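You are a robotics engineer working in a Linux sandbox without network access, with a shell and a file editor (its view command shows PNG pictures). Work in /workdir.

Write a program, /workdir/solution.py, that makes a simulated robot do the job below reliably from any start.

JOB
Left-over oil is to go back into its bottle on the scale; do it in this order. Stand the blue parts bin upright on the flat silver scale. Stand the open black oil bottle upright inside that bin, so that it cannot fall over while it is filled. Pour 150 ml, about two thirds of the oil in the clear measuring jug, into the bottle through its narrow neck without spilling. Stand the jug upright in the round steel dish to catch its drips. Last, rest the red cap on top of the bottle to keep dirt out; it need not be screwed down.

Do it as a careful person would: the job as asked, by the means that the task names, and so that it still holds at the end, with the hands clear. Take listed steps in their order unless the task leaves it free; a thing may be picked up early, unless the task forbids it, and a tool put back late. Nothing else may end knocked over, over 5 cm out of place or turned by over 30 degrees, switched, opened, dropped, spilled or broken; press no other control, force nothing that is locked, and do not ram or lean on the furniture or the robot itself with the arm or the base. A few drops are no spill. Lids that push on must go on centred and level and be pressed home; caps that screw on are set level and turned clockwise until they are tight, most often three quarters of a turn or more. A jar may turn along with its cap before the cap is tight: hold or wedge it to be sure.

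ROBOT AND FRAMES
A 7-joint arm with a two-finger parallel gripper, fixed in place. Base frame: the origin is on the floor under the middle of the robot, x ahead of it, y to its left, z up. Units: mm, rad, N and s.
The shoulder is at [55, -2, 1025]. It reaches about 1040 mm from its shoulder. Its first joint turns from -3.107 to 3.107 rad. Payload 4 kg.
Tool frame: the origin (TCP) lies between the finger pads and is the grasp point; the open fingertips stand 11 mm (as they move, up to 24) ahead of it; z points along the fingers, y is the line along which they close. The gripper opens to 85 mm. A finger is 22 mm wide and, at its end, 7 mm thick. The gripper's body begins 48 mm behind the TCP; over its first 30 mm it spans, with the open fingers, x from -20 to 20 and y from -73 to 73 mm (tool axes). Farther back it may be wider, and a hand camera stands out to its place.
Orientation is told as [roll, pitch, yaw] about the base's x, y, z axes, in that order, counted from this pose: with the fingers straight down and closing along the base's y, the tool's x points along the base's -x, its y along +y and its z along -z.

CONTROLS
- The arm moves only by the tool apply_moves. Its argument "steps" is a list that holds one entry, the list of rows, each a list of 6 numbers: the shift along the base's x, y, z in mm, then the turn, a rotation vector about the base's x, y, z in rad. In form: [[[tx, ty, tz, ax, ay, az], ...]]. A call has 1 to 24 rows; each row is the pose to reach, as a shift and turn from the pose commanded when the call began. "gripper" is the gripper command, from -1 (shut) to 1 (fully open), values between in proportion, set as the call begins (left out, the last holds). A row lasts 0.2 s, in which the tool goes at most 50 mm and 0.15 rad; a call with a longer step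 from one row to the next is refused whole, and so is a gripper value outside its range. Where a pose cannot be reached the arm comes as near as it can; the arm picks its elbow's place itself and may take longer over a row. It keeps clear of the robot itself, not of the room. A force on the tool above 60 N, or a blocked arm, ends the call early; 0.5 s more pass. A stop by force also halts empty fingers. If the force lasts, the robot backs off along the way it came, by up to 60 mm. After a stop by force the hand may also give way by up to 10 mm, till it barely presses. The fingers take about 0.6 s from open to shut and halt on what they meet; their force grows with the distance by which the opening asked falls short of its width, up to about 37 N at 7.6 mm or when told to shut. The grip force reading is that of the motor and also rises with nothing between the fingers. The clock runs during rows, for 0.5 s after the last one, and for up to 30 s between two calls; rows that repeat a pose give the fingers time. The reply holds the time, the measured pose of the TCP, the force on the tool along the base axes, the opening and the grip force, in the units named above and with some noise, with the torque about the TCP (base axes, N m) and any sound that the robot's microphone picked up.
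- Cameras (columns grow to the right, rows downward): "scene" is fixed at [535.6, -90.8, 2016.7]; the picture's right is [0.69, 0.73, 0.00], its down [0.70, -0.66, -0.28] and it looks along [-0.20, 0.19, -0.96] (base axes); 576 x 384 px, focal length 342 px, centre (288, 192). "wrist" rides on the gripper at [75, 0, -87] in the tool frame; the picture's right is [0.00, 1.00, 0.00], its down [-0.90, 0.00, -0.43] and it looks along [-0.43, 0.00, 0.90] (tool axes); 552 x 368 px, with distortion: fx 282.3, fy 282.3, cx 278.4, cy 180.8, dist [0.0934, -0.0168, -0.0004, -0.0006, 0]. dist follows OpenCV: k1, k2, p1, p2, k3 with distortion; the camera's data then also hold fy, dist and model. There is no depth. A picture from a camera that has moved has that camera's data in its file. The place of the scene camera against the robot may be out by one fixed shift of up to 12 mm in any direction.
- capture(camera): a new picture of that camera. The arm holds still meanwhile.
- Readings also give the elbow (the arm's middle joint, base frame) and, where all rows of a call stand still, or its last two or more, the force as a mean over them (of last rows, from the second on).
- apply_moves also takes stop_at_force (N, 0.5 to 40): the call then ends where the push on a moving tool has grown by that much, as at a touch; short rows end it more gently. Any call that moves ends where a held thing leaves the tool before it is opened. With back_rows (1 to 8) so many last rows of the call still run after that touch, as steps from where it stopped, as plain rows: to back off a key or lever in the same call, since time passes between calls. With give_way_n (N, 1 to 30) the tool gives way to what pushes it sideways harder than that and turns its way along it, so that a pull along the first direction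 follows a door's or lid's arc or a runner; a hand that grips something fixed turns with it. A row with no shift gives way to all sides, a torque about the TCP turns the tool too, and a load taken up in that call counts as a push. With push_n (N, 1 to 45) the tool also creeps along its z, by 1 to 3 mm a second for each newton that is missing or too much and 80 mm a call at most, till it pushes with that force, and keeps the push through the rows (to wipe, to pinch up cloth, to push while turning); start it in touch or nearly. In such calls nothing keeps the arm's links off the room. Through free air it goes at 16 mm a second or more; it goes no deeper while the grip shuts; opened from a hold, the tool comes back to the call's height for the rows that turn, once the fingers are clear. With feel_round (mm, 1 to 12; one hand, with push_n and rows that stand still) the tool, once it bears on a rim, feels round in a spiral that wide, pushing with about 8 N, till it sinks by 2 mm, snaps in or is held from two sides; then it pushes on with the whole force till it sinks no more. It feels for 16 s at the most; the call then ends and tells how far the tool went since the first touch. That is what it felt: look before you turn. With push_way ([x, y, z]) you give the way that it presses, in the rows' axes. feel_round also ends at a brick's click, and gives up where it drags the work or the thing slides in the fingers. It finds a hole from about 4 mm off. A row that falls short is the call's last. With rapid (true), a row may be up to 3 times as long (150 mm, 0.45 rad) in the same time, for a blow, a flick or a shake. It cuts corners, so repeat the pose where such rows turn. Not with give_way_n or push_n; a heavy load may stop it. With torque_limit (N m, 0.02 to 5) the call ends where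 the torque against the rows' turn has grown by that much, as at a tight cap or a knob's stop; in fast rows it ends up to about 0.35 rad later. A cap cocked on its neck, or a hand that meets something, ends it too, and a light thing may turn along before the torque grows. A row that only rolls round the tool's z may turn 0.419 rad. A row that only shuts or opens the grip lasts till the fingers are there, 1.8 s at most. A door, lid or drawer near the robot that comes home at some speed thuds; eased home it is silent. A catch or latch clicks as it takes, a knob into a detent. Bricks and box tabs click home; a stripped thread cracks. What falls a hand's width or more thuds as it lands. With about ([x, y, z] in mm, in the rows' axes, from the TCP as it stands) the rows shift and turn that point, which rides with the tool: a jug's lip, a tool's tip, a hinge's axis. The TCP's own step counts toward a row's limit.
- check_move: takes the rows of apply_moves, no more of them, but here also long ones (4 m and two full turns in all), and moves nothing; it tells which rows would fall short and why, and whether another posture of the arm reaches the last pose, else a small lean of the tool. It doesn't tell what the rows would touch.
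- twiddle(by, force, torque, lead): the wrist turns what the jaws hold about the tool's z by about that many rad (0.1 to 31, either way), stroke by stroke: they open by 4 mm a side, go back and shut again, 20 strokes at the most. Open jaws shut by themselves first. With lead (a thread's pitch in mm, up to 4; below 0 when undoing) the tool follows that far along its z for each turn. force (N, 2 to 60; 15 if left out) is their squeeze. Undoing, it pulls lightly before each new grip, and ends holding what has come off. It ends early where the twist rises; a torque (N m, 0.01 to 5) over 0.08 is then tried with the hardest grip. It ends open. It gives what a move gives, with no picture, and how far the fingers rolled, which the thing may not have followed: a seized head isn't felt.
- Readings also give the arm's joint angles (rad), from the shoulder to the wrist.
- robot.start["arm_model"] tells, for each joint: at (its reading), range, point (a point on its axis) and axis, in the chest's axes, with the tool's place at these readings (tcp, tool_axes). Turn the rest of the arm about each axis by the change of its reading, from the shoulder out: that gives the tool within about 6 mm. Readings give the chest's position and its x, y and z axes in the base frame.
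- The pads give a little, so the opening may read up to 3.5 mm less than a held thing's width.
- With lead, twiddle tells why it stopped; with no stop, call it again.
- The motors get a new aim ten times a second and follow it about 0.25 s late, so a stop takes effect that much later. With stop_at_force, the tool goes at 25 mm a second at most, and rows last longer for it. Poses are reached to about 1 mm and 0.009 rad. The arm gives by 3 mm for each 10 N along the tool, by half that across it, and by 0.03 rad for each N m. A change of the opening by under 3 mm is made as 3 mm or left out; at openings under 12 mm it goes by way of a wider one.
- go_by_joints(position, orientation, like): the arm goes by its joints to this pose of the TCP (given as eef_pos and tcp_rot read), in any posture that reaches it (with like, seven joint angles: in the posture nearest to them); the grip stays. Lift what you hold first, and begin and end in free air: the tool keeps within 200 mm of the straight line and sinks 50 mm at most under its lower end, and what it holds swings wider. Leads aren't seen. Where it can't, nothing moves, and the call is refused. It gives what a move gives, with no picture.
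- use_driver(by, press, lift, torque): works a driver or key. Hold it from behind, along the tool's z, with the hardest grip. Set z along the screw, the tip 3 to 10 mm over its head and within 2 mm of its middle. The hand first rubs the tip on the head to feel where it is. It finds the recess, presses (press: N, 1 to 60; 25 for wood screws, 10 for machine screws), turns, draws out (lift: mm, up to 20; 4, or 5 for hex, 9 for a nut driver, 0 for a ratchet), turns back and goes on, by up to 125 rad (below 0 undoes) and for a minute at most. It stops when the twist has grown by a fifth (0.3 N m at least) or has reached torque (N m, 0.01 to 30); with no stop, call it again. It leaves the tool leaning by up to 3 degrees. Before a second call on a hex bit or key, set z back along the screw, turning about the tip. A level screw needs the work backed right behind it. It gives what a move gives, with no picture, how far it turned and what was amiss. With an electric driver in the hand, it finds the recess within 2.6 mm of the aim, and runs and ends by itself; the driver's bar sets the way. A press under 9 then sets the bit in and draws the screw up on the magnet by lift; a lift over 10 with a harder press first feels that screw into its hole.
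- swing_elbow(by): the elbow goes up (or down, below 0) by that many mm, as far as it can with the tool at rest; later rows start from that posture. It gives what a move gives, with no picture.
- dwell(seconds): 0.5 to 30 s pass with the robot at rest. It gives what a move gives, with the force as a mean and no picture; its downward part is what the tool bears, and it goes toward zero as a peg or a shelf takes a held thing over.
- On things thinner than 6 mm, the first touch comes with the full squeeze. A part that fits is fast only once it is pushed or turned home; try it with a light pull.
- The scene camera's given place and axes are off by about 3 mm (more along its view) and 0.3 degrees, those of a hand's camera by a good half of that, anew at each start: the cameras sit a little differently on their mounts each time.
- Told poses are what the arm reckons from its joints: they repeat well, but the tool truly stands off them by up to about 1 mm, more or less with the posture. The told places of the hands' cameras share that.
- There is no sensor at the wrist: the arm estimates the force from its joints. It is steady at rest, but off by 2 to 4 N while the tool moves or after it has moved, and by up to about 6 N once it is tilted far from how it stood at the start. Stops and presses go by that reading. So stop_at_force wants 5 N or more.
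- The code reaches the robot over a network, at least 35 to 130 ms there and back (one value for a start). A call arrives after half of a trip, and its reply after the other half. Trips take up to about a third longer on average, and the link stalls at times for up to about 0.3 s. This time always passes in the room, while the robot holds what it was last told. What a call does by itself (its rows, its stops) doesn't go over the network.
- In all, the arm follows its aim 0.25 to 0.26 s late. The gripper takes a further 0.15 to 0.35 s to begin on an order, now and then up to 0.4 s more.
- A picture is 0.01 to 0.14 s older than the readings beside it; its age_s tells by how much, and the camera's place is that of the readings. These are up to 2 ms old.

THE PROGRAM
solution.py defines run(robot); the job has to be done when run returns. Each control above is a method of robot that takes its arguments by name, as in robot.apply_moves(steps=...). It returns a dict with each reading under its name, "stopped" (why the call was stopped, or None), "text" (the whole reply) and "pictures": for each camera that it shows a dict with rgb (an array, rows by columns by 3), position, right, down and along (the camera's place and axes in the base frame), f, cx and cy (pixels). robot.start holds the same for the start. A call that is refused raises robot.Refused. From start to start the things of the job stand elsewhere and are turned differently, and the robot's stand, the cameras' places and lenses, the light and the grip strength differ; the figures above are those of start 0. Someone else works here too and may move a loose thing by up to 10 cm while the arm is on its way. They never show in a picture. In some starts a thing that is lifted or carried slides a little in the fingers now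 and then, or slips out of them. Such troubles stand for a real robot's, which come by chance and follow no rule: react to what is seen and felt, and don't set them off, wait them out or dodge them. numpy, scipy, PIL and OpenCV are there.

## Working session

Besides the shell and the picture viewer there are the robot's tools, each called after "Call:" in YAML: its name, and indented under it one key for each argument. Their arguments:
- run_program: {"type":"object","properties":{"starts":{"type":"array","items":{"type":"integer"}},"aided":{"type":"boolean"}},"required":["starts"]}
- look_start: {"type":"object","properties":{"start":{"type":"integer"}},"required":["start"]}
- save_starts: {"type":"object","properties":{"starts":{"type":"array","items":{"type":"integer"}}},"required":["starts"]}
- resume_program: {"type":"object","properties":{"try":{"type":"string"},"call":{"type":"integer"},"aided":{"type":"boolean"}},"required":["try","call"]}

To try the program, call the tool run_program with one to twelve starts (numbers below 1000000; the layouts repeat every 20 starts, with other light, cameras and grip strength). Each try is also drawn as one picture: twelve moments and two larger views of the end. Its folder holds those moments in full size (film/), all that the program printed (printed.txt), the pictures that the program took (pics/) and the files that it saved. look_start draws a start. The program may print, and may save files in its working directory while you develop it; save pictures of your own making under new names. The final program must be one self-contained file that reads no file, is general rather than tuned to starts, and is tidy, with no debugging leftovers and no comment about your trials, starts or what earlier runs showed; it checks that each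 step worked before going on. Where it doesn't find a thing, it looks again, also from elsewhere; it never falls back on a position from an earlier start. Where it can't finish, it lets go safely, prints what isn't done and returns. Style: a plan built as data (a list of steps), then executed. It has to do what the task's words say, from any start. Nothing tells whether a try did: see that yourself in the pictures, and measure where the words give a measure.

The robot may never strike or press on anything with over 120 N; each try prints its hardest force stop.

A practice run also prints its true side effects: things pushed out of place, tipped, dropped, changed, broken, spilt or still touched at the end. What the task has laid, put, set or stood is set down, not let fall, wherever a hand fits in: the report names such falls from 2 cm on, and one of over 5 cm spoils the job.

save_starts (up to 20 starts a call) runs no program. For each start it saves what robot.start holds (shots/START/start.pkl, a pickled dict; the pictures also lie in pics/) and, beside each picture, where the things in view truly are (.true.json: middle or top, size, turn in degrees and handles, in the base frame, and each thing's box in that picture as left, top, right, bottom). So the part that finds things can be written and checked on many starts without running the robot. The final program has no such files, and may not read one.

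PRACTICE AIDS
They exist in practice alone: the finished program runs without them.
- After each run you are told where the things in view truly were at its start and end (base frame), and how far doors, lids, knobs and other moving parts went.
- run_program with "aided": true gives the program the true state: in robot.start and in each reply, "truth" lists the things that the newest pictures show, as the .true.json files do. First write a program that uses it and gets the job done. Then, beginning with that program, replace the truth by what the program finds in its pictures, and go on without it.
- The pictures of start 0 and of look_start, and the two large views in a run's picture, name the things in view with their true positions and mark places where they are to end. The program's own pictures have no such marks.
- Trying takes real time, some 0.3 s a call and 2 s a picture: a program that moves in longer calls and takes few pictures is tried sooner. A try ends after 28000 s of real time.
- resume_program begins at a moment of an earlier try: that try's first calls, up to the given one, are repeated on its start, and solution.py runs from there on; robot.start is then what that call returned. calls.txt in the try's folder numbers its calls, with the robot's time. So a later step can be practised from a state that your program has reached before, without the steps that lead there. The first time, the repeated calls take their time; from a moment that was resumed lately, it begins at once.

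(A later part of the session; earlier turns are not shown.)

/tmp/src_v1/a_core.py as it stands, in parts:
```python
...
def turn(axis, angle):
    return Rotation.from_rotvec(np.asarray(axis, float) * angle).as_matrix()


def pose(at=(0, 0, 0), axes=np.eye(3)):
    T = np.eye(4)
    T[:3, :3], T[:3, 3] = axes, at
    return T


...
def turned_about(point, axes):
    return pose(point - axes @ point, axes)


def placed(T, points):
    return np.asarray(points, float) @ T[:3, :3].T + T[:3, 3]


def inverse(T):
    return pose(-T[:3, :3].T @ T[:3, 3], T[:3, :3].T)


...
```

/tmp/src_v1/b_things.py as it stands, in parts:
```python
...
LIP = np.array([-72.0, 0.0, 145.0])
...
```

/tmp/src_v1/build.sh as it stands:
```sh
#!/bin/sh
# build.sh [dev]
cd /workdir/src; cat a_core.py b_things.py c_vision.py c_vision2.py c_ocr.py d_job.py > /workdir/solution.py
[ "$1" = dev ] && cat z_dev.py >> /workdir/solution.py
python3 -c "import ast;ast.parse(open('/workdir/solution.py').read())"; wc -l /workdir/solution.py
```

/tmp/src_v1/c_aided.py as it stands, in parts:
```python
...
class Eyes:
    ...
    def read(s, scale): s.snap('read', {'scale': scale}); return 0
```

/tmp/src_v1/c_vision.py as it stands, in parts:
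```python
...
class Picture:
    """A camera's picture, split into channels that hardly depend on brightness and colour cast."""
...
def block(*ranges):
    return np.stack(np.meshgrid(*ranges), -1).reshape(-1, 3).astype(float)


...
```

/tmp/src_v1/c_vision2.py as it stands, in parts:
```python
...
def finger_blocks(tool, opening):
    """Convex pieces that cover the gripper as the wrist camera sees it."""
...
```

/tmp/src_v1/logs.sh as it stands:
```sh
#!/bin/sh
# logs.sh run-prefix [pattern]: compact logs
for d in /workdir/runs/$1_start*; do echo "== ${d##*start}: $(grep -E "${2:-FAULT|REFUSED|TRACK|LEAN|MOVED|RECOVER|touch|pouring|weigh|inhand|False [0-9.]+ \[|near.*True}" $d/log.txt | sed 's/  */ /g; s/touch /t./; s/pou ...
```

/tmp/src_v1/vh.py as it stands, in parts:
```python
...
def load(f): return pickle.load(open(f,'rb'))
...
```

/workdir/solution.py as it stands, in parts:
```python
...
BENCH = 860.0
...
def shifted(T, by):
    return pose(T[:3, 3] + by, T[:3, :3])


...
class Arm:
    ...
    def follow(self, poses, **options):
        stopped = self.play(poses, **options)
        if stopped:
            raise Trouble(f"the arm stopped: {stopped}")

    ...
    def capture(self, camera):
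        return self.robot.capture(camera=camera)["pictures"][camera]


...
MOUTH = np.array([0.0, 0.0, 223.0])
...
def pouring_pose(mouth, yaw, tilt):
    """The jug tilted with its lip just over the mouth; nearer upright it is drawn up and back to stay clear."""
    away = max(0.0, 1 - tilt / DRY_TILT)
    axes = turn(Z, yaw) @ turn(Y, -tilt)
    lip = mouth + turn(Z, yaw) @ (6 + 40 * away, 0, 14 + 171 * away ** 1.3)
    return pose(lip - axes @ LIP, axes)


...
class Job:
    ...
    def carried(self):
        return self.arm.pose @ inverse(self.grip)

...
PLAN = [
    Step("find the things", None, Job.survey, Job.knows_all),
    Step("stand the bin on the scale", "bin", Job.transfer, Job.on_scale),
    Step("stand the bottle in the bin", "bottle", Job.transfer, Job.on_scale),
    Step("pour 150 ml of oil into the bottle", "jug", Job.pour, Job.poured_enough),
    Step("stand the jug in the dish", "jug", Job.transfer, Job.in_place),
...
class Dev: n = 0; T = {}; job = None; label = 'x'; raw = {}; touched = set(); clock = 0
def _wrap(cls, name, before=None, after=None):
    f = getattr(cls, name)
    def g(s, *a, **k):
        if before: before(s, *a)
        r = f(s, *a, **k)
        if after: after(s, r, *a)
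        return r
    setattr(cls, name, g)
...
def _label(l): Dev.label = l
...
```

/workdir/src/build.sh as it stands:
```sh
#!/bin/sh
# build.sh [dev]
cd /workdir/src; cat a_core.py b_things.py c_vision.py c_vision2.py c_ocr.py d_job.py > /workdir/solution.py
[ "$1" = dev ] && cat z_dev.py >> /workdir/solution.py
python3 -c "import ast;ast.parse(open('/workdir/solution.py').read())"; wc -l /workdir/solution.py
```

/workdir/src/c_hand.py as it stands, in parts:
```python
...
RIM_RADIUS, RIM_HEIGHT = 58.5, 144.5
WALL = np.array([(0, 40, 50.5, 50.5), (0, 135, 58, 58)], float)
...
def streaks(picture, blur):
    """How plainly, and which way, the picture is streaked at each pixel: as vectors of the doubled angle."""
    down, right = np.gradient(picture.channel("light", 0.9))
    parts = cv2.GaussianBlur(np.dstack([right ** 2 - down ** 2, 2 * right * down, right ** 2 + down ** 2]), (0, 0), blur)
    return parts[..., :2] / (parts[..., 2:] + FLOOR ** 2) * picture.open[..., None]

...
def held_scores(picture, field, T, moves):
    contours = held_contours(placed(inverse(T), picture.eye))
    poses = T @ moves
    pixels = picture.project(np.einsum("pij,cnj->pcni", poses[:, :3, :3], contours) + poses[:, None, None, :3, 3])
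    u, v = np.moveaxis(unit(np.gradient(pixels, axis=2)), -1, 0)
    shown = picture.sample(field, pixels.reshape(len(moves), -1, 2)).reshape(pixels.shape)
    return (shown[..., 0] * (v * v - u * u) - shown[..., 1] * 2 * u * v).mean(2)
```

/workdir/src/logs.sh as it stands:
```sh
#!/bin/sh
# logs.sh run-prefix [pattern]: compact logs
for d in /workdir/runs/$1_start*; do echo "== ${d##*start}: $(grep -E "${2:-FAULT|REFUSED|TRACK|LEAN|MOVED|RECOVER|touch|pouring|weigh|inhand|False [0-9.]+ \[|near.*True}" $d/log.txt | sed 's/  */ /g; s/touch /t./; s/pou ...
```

View /tmp/m.png

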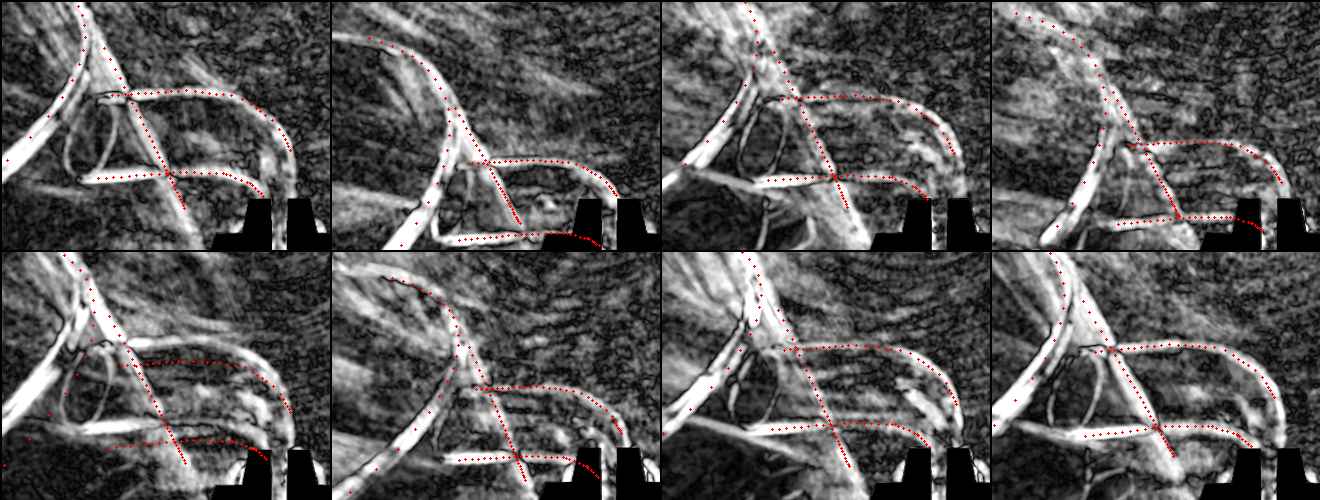

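```bash
cd /workdir/src; cat > x21.py <<'E'
exec(open('/workdir/src/vh.py').read()); exec(open('/workdir/src/c_hand.py').read())
from scipy.optimize import minimize
np.set_printoptions(suppress=True,linewidth=200,precision=2)
HANDLE_SECTIONS=np.array([[58,132.3,11.2,5.7],[76,133.1,10.8,5.9],[86,131.4,10.4,6.1],[92.1,125,10,5.8],[95.4,116,9.7,5.5]]); WALL[:,2:]=[[51.2],[58.4]]
G=[]; C={}
def jt(d): return [t for t in d['truth'] if t['name']=='measuring jug'][0]
for r,a,b in(('143',54,80),('143',31,42),('73211',31,43),('73211',47,60),('205',31,42),('205',48,53),('206',31,42),('206',45,60),('109',31,42),('109',46,60),('117',31,42),('117',58,70)):
    ds=[load(f) for f in sorted(glob.glob(f'/workdir/runs/033_start{r}/p*_held.pkl')) if a<=int(f.split('/p')[-1][:2])<=b][:10]
    Ps=[Picture(d['pic'],finger_blocks(d['pose'],d['width'])) for d in ds]; F=np.mean([streaks(P,1.5) for P in Ps],0); d=ds[-1]; T=d['pose']@inverse(d['grip'])
    loc=lambda d,p:placed(inverse(d['pose']@inverse(d['grip'])),p)
    e=np.mean([loc(d,jt(d)['centre'])-[14,0,72.5] for d in ds],0); h=np.mean([loc(d,jt(d)['handles'][0])-[94.6,0,80] for d in ds],0)
    G.append(dict(P=Ps[-1],F=F,T0=T,e=e,h=h,r=r,x=np.zeros(6),eye=Ps[-1].eye.copy(),R=d['pose'][:3,:3],T1=T@pose(e))); C[r]=np.zeros(3)
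def six(T,x): return T@turned_about(np.array([14,0,72.5]),turn(x[3:],1/60))@pose(x[:3])
I=np.eye(4)[None]
def sc(g,x,c,M=I): g['P'].eye=g['eye']+g['R']@c; return held_scores(g['P'],g['F'],six(g['T1'],x),M)
def pen(g,x):
    D=inverse(g['T0'])@six(g['T1'],x); a=placed(D,(14,0,72.5))-(14,0,72.5)-g['e']; b=placed(D,(94.6,0,80))-(94.6,0,80)-g['h']; return 0.05*(a@a+b@b)+0.002*x[3]**2
for r in C:
    gs=[g for g in G if g['r']==r]; cs=block(*[np.arange(-5,5.1,1)]*3); RM=np.array([turned_about(np.array([14,0,72.5]),turn(X,a)) for a in np.arange(-.06,.061,.012)])
    s=[sum((sc(g,np.zeros(6),c,RM).mean(1)-0.002*(np.arange(-5,6)*.72)**2).max() for g in gs)-0.002*c@c for c in cs]; C[r]=cs[np.argmax(s)]
    for g in gs: g['x'][3]=60*np.arange(-.06,.061,.012)[sc(g,np.zeros(6),C[r],RM).mean(1).argmax()]
for it in range(4):
    for r in C:
        gs=[g for g in G if g['r']==r]
        def f(v): return sum(pen(g,v[3+6*i:9+6*i])-sc(g,v[3+6*i:9+6*i],v[:3]).mean() for i,g in enumerate(gs))+0.002*v[:3]@v[:3]
        v=minimize(f,np.concatenate([C[r]]+[g['x'] for g in gs]),method='BFGS',options=dict(maxiter=25,eps=.1)).x; C[r]=v[:3]
        for i,g in enumerate(gs): g['x']=v[3+6*i:9+6*i]
    H0=HANDLE_SECTIONS.copy(); W0=WALL.copy()
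    def f(x):
        global HANDLE_SECTIONS,RIM_RADIUS,RIM_HEIGHT
        HANDLE_SECTIONS=H0.copy(); HANDLE_SECTIONS[:3,1]+=x[:3]; HANDLE_SECTIONS[3:,0]+=x[3:5]; HANDLE_SECTIONS[:,2]+=x[5]+x[6]*np.linspace(-1,1,5); HANDLE_SECTIONS[:,3]+=x[7]+x[8]*np.linspace(-1,1,5); RIM_RADIUS,RIM_HEIGHT=R0+x[9:11]; WALL[:,2:]=W0[:,2:]+x[11:,None]
        return -np.mean([sc(g,g['x'],C[g['r']]).mean() for g in G])+0.002*x@x
    R0=np.array([RIM_RADIUS,RIM_HEIGHT]); r=minimize(f,np.zeros(13),method='Powell',options=dict(maxiter=3)); f(r.x); print(r.fun)
print(HANDLE_SECTIONS,WALL,RIM_RADIUS,RIM_HEIGHT,C)
for g in G:
    D=inverse(g['T0'])@six(g['T1'],g['x']); print(g['r'],sc(g,g['x'],C[g['r']])[0],'true',g['e'],g['h'],'lip',placed(D,LIP)-LIP,np.degrees(Rotation.from_matrix(D[:3,:3]).as_rotvec()))
E
OMP_NUM_THREADS=1 python3 x21.py
```

```text
-0.5450592430767506
-0.5488497301948105
-0.5500780021047464
-0.5511112250107393
[[ 58.   131.85  11.44   5.43]
 [ 76.   133.04  11.06   5.57]
 [ 86.   131.05  10.68   5.72]
 [ 92.91 125.    10.31   5.36]
 [ 95.82 116.    10.03   5.  ]] [[  0.    40.    51.55  51.55]
 [  0.   135.    58.17  58.17]] 58.0922332833096 144.48606240094063 {'143': array([-0.7 ,  0.61,  1.02]), '73211': array([ 0.42, -2.75,  1.  ]), '205': array([-3.5 ,  0.83,  0.95]), '206': array([-3.31, -1.2 , -1.03]), '109': array([-2.01,  1.13,  1.46]), '117': array([ 1.65,  1.21, -1.93])}
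143 [0.7  0.75 0.28 0.68] true [-0.41  0.33 -0.07] [-0.64  1.87 -0.16] lip [-1.03 -2.29 -1.01] [ 0.78 -0.33  1.08]
143 [0.64 0.37 0.52 0.75] true [-1.13 -4.08  0.59] [-1.14 -3.95  0.25] lip [-1.26 -6.52  0.21] [ 1.71 -0.05  0.18]
73211 [0.61 0.54 0.26 0.66] true [-0.74  0.28 -0.31] [-1.06  1.68  0.05] lip [-1.69 -1.3  -1.43] [ 0.12 -0.56  0.87]
73211 [0.58 0.47 0.44 0.57] true [-0.95 -3.07 -8.05] [-1.14 -0.06 -7.95] lip [-1.34 -9.02 -9.08] [ 2.03 -0.38  2.22]
205 [0.64 0.6  0.29 0.66] true [-0.67 -1.71 -3.14] [-1.01  1.11 -2.82] lip [-1.82 -4.97 -4.71] [ 0.08 -0.74  2.01]
205 [0.54 0.52 0.44 0.52] true [-0.84 -2.46 -7.41] [-1.1  -0.28 -7.05] lip [-1.77 -7.31 -8.93] [ 1.51 -0.68  1.79]
206 [0.64 0.61 0.27 0.63] true [-0.48 -2.71 -0.3 ] [-0.73 -2.23 -0.07] lip [-1.34 -4.78 -1.33] [ 0.95 -0.48  0.45]
206 [0.57 0.5  0.43 0.62] true [-0.78 -4.53 -5.48] [-0.93 -6.91 -5.41] lip [-1.14  1.03 -6.15] [-2.29 -0.26 -1.83]
109 [0.69 0.75 0.3  0.74] true [-0.49 -0.77  0.22] [-0.74  1.59  0.4 ] lip [-1.31 -5.78 -1.07] [ 1.66 -0.56  1.86]
109 [0.6  0.44 0.53 0.67] true [-0.83 -2.91 -5.22] [-1.2  -0.14 -5.15] lip [-1.15 -9.24 -5.97] [ 2.79 -0.25  1.97]
117 [0.53 0.62 0.41 0.57] true [-0.98 -6.   -0.4 ] [-1.29 -6.85 -0.55] lip [-1.84 -4.35 -1.39] [-0.49 -0.44 -0.69]
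117 [0.63 0.69 0.3  0.65] true [-0.78 -1.68 -2.65] [-1.21  2.1  -2.64] lip [-1.26 -6.05 -3.52] [ 0.05 -0.33  2.76]
```

```bash
cd /workdir/src; grep pouring ../runs/033_start205/log.txt ../runs/033_start73211/log.txt | cut -d/ -f3-; cat > z_rec.py <<'E'
def tilt_jug(s, yaw, tilt, rate):
    mouth, now = placed(s.things["bottle"], MOUTH), math.acos(min(1, s.carried()[2, 2]))
    if rate < 0.1: rate = 0.04
    tilts = np.linspace(now, tilt, math.ceil(abs(tilt - now) / rate / 0.2) + 2)[1:]
    _label('held')
    if now < 0.1: s.arm.capture('wrist')
    for part in np.array_split(tilts, math.ceil(len(tilts) / (5 if rate < .1 else 8 if tilt else 24))):
        s.arm.follow([shifted(pouring_pose(mouth, yaw, t), turn(Z, yaw) @ Dev.off) @ s.grip for t in part]); s.arm.capture('wrist')
Job.tilt_jug = tilt_jug
PLAN[4:] = []
OFF = {(141, 453): (-10, 0), (177, 629): (-6, 0), (106, 417): (13, 0), (177, 559): (17, 0), (212, 453): (2, 11)}
def _off(s, r, robot):
    o = OFF.get(tuple(Dev.T['bin'][:2, 3].round().astype(int)), (6, 0)); Dev.off = np.array([o[0] - 6, o[1], 0]); print('offset', o)
_wrap(Job, '__init__', after=_off)
def _g(s):
    if s.held == 'jug' and s.arm.pose[2, 3] < BENCH + 130: _label('grasp' if s.arm.pose[2, 3] < BENCH + 90 else 'lifted'); s.arm.capture('wrist')
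_wrap(Job, 'check_grip', _g)
E
./build.sh dev; cat z_rec.py >> ../solution.py
```

```text
033_start205/log.txt:pouring [-1. -2. -3.] 69
033_start205/log.txt:pouring [-1. -2. -7.] 76
033_start73211/log.txt:pouring [-1. -0. -0.] 69
033_start73211/log.txt:pouring [-1. -3. -8.] 77
1531 /workdir/solution.py
```

Call:
run_program:
  starts: [200,201,203,207,208]
  aided: true

```text
start 200: the program ran to its end; ended at 437 s after 218 calls; force stops 0; side effects: spilled 17 ml or g; something was spilt; picture: runs/034_start200/film.png
truly, at the start (base frame, mm): parts bin middle [141.0, 453.0, 922.0], turned -45.0 degrees; kitchen scale pan top [310.0, 324.0, 878.0], turned -45.0 degrees; motor oil bottle middle [396.0, 141.0, 971.0], turned -45.0 degrees; tub top [141.0, 453.0, 864.0], turned -45.0 degrees; measuring jug middle [562.0, 46.0, 932.0], turned -45.0 degrees; dish top [686.0, -106.0, 874.0], turned -45.0 degrees; lid middle [516.0, 233.0, 871.0], turned -45.0 degrees; kitchen scale tare button middle [275.0, 211.0, 879.0], slid to -0.0 (shut 0.0, open 2.0); steel parts dish middle [686.0, -106.0, 881.0], turned -45.0 degrees; kitchen scale middle [297.0, 311.0, 869.0], turned -45.0 degrees
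truly, at the end (base frame, mm): parts bin middle [311.0, 340.0, 940.0], turned -135.0 degrees; motor oil bottle middle [311.0, 339.0, 993.0], turned -45.0 degrees; measuring jug middle [561.0, 48.0, 932.0], turned -43.0 degrees; dish top [686.0, -106.0, 874.0], turned -45.0 degrees; lid middle [516.0, 233.0, 871.0], turned -45.0 degrees; steel parts dish middle [686.0, -106.0, 881.0], turned -45.0 degrees; pump seal plate middle [794.0, 165.0, 894.0], turned -60.0 degrees
truly, parts that move: kitchen scale tare button slides from 0 (shut) to 2 (open) mm: -0 at the start, -0 to -0 on the way, -0 at the end; shaft seal box lid turns from 0 (shut) to 150 (open) degrees: -0 at the start, -0 to -0 on the way, -0 at the end; bearing box lid turns from 0 (shut) to 150 (open) degrees: -0 at the start, -0 to -0 on the way, -0 at the end; repair kit box lid turns from 0 (shut) to 150 (open) degrees: -0 at the start, -0 to -0 on the way, -0 at the end; front puller jaw turns from -6 (shut) to 28 (open) degrees: -0.3 at the start, -0.3 to -0.3 on the way, -0.3 at the end; puller spindle slides from -60 (shut) to 2 (open) mm: 0 at the start, 0 to 0 on the way, 0 at the end; puller screw turns from -14400 (shut) to 480 (open) degrees: -0 at the start, -0 to -0 on the way, -0 at the end; rear puller jaw turns from -6 (shut) to 28 (open) degrees: -0 at the start, -0 to -0 on the way, -0 at the end
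offset (-10, 0)
Poured 143 ml by the scale.
All steps are done.

start 201: the program ran to its end; ended at 454 s after 220 calls; force stops 0; side effects: none; picture: runs/034_start201/film.png
truly, at the start (base frame, mm): parts bin middle [177.0, 629.0, 922.0], turned -45.0 degrees; kitchen scale pan top [345.0, 501.0, 878.0], turned -45.0 degrees; motor oil bottle middle [431.0, 318.0, 971.0], turned -45.0 degrees; tub top [177.0, 629.0, 864.0], turned -45.0 degrees; measuring jug middle [597.0, 223.0, 932.0], turned -45.0 degrees; dish top [721.0, 71.0, 874.0], turned -45.0 degrees; lid middle [552.0, 410.0, 871.0], turned -45.0 degrees; steel parts dish middle [721.0, 71.0, 881.0], turned -45.0 degrees
truly, at the end (base frame, mm): parts bin middle [347.0, 515.0, 940.0], turned -135.0 degrees; motor oil bottle middle [349.0, 517.0, 993.0], turned -46.0 degrees; measuring jug middle [596.0, 223.0, 932.0], turned -43.0 degrees; lid middle [552.0, 410.0, 871.0], turned -45.0 degrees; steel parts dish middle [721.0, 71.0, 881.0], turned -45.0 degrees; pump seal plate middle [829.0, 342.0, 894.0], turned -60.0 degrees
truly, parts that move: kitchen scale tare button slides from 0 (shut) to 2 (open) mm: -0 at the start, -0 to -0 on the way, -0 at the end; shaft seal box lid turns from 0 (shut) to 150 (open) degrees: -0 at the start, -0 to -0 on the way, -0 at the end; bearing box lid turns from 0 (shut) to 150 (open) degrees: -0 at the start, -0 to -0 on the way, -0 at the end; repair kit box lid turns from 0 (shut) to 150 (open) degrees: -0 at the start, -0 to -0 on the way, -0 at the end; upper puller jaw turns from -6 (shut) to 28 (open) degrees: 21 at the start, 21 to 21 on the way, 21 at the end; front puller jaw turns from -6 (shut) to 28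 (open) degrees: -0.3 at the start, -0.3 to -0.3 on the way, -0.3 at the end; puller spindle slides from -60 (shut) to 2 (open) mm: 0 at the start, 0 to 0 on the way, 0 at the end; puller screw turns from -14400 (shut) to 480 (open) degrees: -0 at the start, -0 to -0 on the way, -0 at the end
offset (-6, 0)
Poured 157 ml by the scale.
All steps are done.

start 203: the program ran to its end; ended at 461 s after 226 calls; force stops 0; side effects: none; picture: runs/034_start203/film.png
truly, at the start (base frame, mm): parts bin middle [106.0, 417.0, 922.0], turned -45.0 degrees; kitchen scale pan top [274.0, 288.0, 878.0], turned -45.0 degrees; motor oil bottle middle [361.0, 106.0, 971.0], turned -45.0 degrees; tub top [106.0, 417.0, 864.0], turned -45.0 degrees; measuring jug middle [527.0, 11.0, 932.0], turned -45.0 degrees; dish top [651.0, -141.0, 874.0], turned -45.0 degrees; lid middle [481.0, 198.0, 871.0], turned -45.0 degrees; steel parts dish middle [651.0, -141.0, 881.0], turned -45.0 degrees; kitchen scale middle [262.0, 276.0, 869.0], turned -45.0 degrees
truly, at the end (base frame, mm): parts bin middle [277.0, 305.0, 940.0], turned -135.0 degrees; motor oil bottle middle [277.0, 304.0, 993.0], turned -46.0 degrees; measuring jug middle [527.0, 12.0, 932.0], turned -44.0 degrees; dish top [651.0, -141.0, 874.0], turned -45.0 degrees; lid middle [481.0, 198.0, 871.0], turned -45.0 degrees; steel parts dish middle [651.0, -141.0, 881.0], turned -45.0 degrees; pump seal plate middle [758.0, 129.0, 894.0], turned -60.0 degrees
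truly, parts that move: kitchen scale tare button slides from 0 (shut) to 2 (open) mm: -0 at the start, -0 to -0 on the way, -0 at the end; shaft seal box lid turns from 0 (shut) to 150 (open) degrees: -0 at the start, -0 to -0 on the way, -0 at the end; bearing box lid turns from 0 (shut) to 150 (open) degrees: -0 at the start, -0 to -0 on the way, -0 at the end; repair kit box lid turns from 0 (shut) to 150 (open) degrees: -0 at the start, -0 to -0 on the way, -0 at the end; front puller jaw turns from -6 (shut) to 28 (open) degrees: -0.3 at the start, -0.3 to -0.3 on the way, -0.3 at the end; upper puller jaw turns from -6 (shut) to 28 (open) degrees: 21 at the start, 21 to 21 on the way, 21 at the end; puller spindle slides from -60 (shut) to 2 (open) mm: 0 at the start, 0 to 0 on the way, 0 at the end; puller screw turns from -14400 (shut) to 480 (open) degrees: -0 at the start, -0 to -0 on the way, -0 at the end
offset (13, 0)
Poured 155 ml by the scale.
All steps are done.

start 207: the program ran to its end; ended at 469 s after 218 calls; force stops 0; side effects: spilled 7 ml or g; something was spilt; picture: runs/034_start207/film.png
truly, at the start (base frame, mm): parts bin middle [177.0, 559.0, 922.0], turned -45.0 degrees; kitchen scale pan top [345.0, 430.0, 878.0], turned -45.0 degrees; motor oil bottle middle [431.0, 247.0, 971.0], turned -45.0 degrees; tub top [177.0, 559.0, 864.0], turned -45.0 degrees; measuring jug middle [597.0, 152.0, 932.0], turned -45.0 degrees; dish top [721.0, 0.0, 874.0], turned -45.0 degrees; lid middle [552.0, 339.0, 871.0], turned -45.0 degrees; kitchen scale tare button middle [310.0, 317.0, 879.0], slid to -0.0 (shut 0.0, open 2.0); steel parts dish middle [721.0, 0.0, 881.0], turned -45.0 degrees
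truly, at the end (base frame, mm): parts bin middle [347.0, 447.0, 940.0], turned -135.0 degrees; motor oil bottle middle [346.0, 448.0, 993.0], turned -46.0 degrees; measuring jug middle [597.0, 155.0, 932.0], turned -43.0 degrees; dish top [721.0, 0.0, 874.0], turned -45.0 degrees; lid middle [552.0, 339.0, 871.0], turned -45.0 degrees; steel parts dish middle [721.0, 0.0, 881.0], turned -45.0 degrees; pump seal plate middle [829.0, 271.0, 894.0], turned -60.0 degrees
truly, parts that move: kitchen scale tare button slides from 0 (shut) to 2 (open) mm: -0 at the start, -0 to -0 on the way, -0 at the end; front puller jaw turns from -6 (shut) to 28 (open) degrees: -0.3 at the start, -0.3 to -0.3 on the way, -0.3 at the end; puller spindle slides from -60 (shut) to 2 (open) mm: 0 at the start, 0 to 0 on the way, 0 at the end; puller screw turns from -14400 (shut) to 480 (open) degrees: -0 at the start, -0 to -0 on the way, -0 at the end; rear puller jaw turns from -6 (shut) to 28 (open) degrees: -0 at the start, -0 to -0 on the way, -0 at the end; shaft seal box lid turns from 0 (shut) to 150 (open) degrees: -0 at the start, -0 to -0 on the way, -0 at the end; bearing box lid turns from 0 (shut) to 150 (open) degrees: -0 at the start, -0 to -0 on the way, -0 at the end; repair kit box lid turns from 0 (shut) to 150 (open) degrees: -0 at the start, -0 to -0 on the way, -0 at the end
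offset (17, 0)
Poured 143 ml by the scale.
All steps are done.

start 208: the program ran to its end; ended at 456 s after 217 calls; force stops 0; side effects: none; picture: runs/034_start208/film.png
truly, at the start (base frame, mm): parts bin middle [212.0, 453.0, 922.0], turned -45.0 degrees; kitchen scale pan top [380.0, 324.0, 878.0], turned -45.0 degrees; motor oil bottle middle [467.0, 141.0, 971.0], turned -45.0 degrees; tub top [212.0, 453.0, 864.0], turned -45.0 degrees; measuring jug middle [633.0, 46.0, 932.0], turned -45.0 degrees; dish top [757.0, -106.0, 874.0], turned -45.0 degrees; lid middle [587.0, 233.0, 871.0], turned -45.0 degrees; kitchen scale tare button middle [346.0, 211.0, 879.0], slid to -0.0 (shut 0.0, open 2.0); kitchen scale middle [368.0, 311.0, 869.0], turned -45.0 degrees
truly, at the end (base frame, mm): parts bin middle [382.0, 339.0, 940.0], turned -135.0 degrees; motor oil bottle middle [384.0, 340.0, 993.0], turned -46.0 degrees; measuring jug middle [632.0, 49.0, 932.0], turned -43.0 degrees; dish top [757.0, -106.0, 874.0], turned -45.0 degrees; lid middle [587.0, 233.0, 871.0], turned -45.0 degrees; steel parts dish middle [757.0, -106.0, 881.0], turned -45.0 degrees; pump seal plate middle [864.0, 165.0, 894.0], turned -60.0 degrees
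truly, parts that move: kitchen scale tare button slides from 0 (shut) to 2 (open) mm: -0 at the start, -0 to -0 on the way, -0 at the end; shaft seal box lid turns from 0 (shut) to 150 (open) degrees: -0 at the start, -0 to -0 on the way, -0 at the end; bearing box lid turns from 0 (shut) to 150 (open) degrees: -0 at the start, -0 to -0 on the way, -0 at the end; repair kit box lid turns from 0 (shut) to 150 (open) degrees: -0 at the start, -0 to -0 on the way, -0 at the end; upper puller jaw turns from -6 (shut) to 28 (open) degrees: 21 at the start, 21 to 21 on the way, 21 at the end; front puller jaw turns from -6 (shut) to 28 (open) degrees: -0.3 at the start, -0.3 to -0.3 on the way, -0.3 at the end; puller spindle slides from -60 (shut) to 2 (open) mm: 0 at the start, 0 to 0 on the way, 0 at the end; puller screw turns from -14400 (shut) to 480 (open) degrees: -0 at the start, -0 to -0 on the way, -0 at the end
offset (2, 11)
Poured 146 ml by the scale.
All steps are done.
```

```bash
cd /workdir/src; ./logs.sh 034 'pouring|weigh|pinpoint bottle'
```

```text
== 200: W342 ;pinpoint bottle [0.5 0.7 0. ] 0.2;W881 ;pinpoint bottle [0.6 1. 0. ] -0.7;P[-1. 1. -0.] 69;W936 69.0;P[0. 0. -0.] 78;W1011 77.6;
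== 201: W342 ;pinpoint bottle [0.8 -0.1 0. ] 0.4;W881 ;pinpoint bottle [-0.5 1. 0. ] 0.4;P[-0. 1. 0.] 69;W938 69.0;P[-1. 1. 0.] 77;W1024 77.3;
== 203: W342 ;pinpoint bottle [0.5 0. 0. ] 0.4;W881 ;pinpoint bottle [1.2 0.5 0. ] 0.6;P[-1. -0. 0.] 69;W938 69.0;P[-1. 0. 0.] 77;W1022 77.3;
== 207: W342 ;pinpoint bottle [1.4 1.6 0. ] 0.4;W881 ;pinpoint bottle [0.8 0.7 0. ] -0.0;P[-1. -0. 0.] 69;W943 69.0;P[-1. -1. 1.] 77;W1011 76.6;
== 208: W342 ;pinpoint bottle [-0.3 0.7 0. ] 0.1;W881 ;pinpoint bottle [-0.5 -0.4 0. ] 0.1;P[-1. 2. 0.] 69;W947 69.0;P[-0. 2. -0.] 76;W1014 76.0;
```

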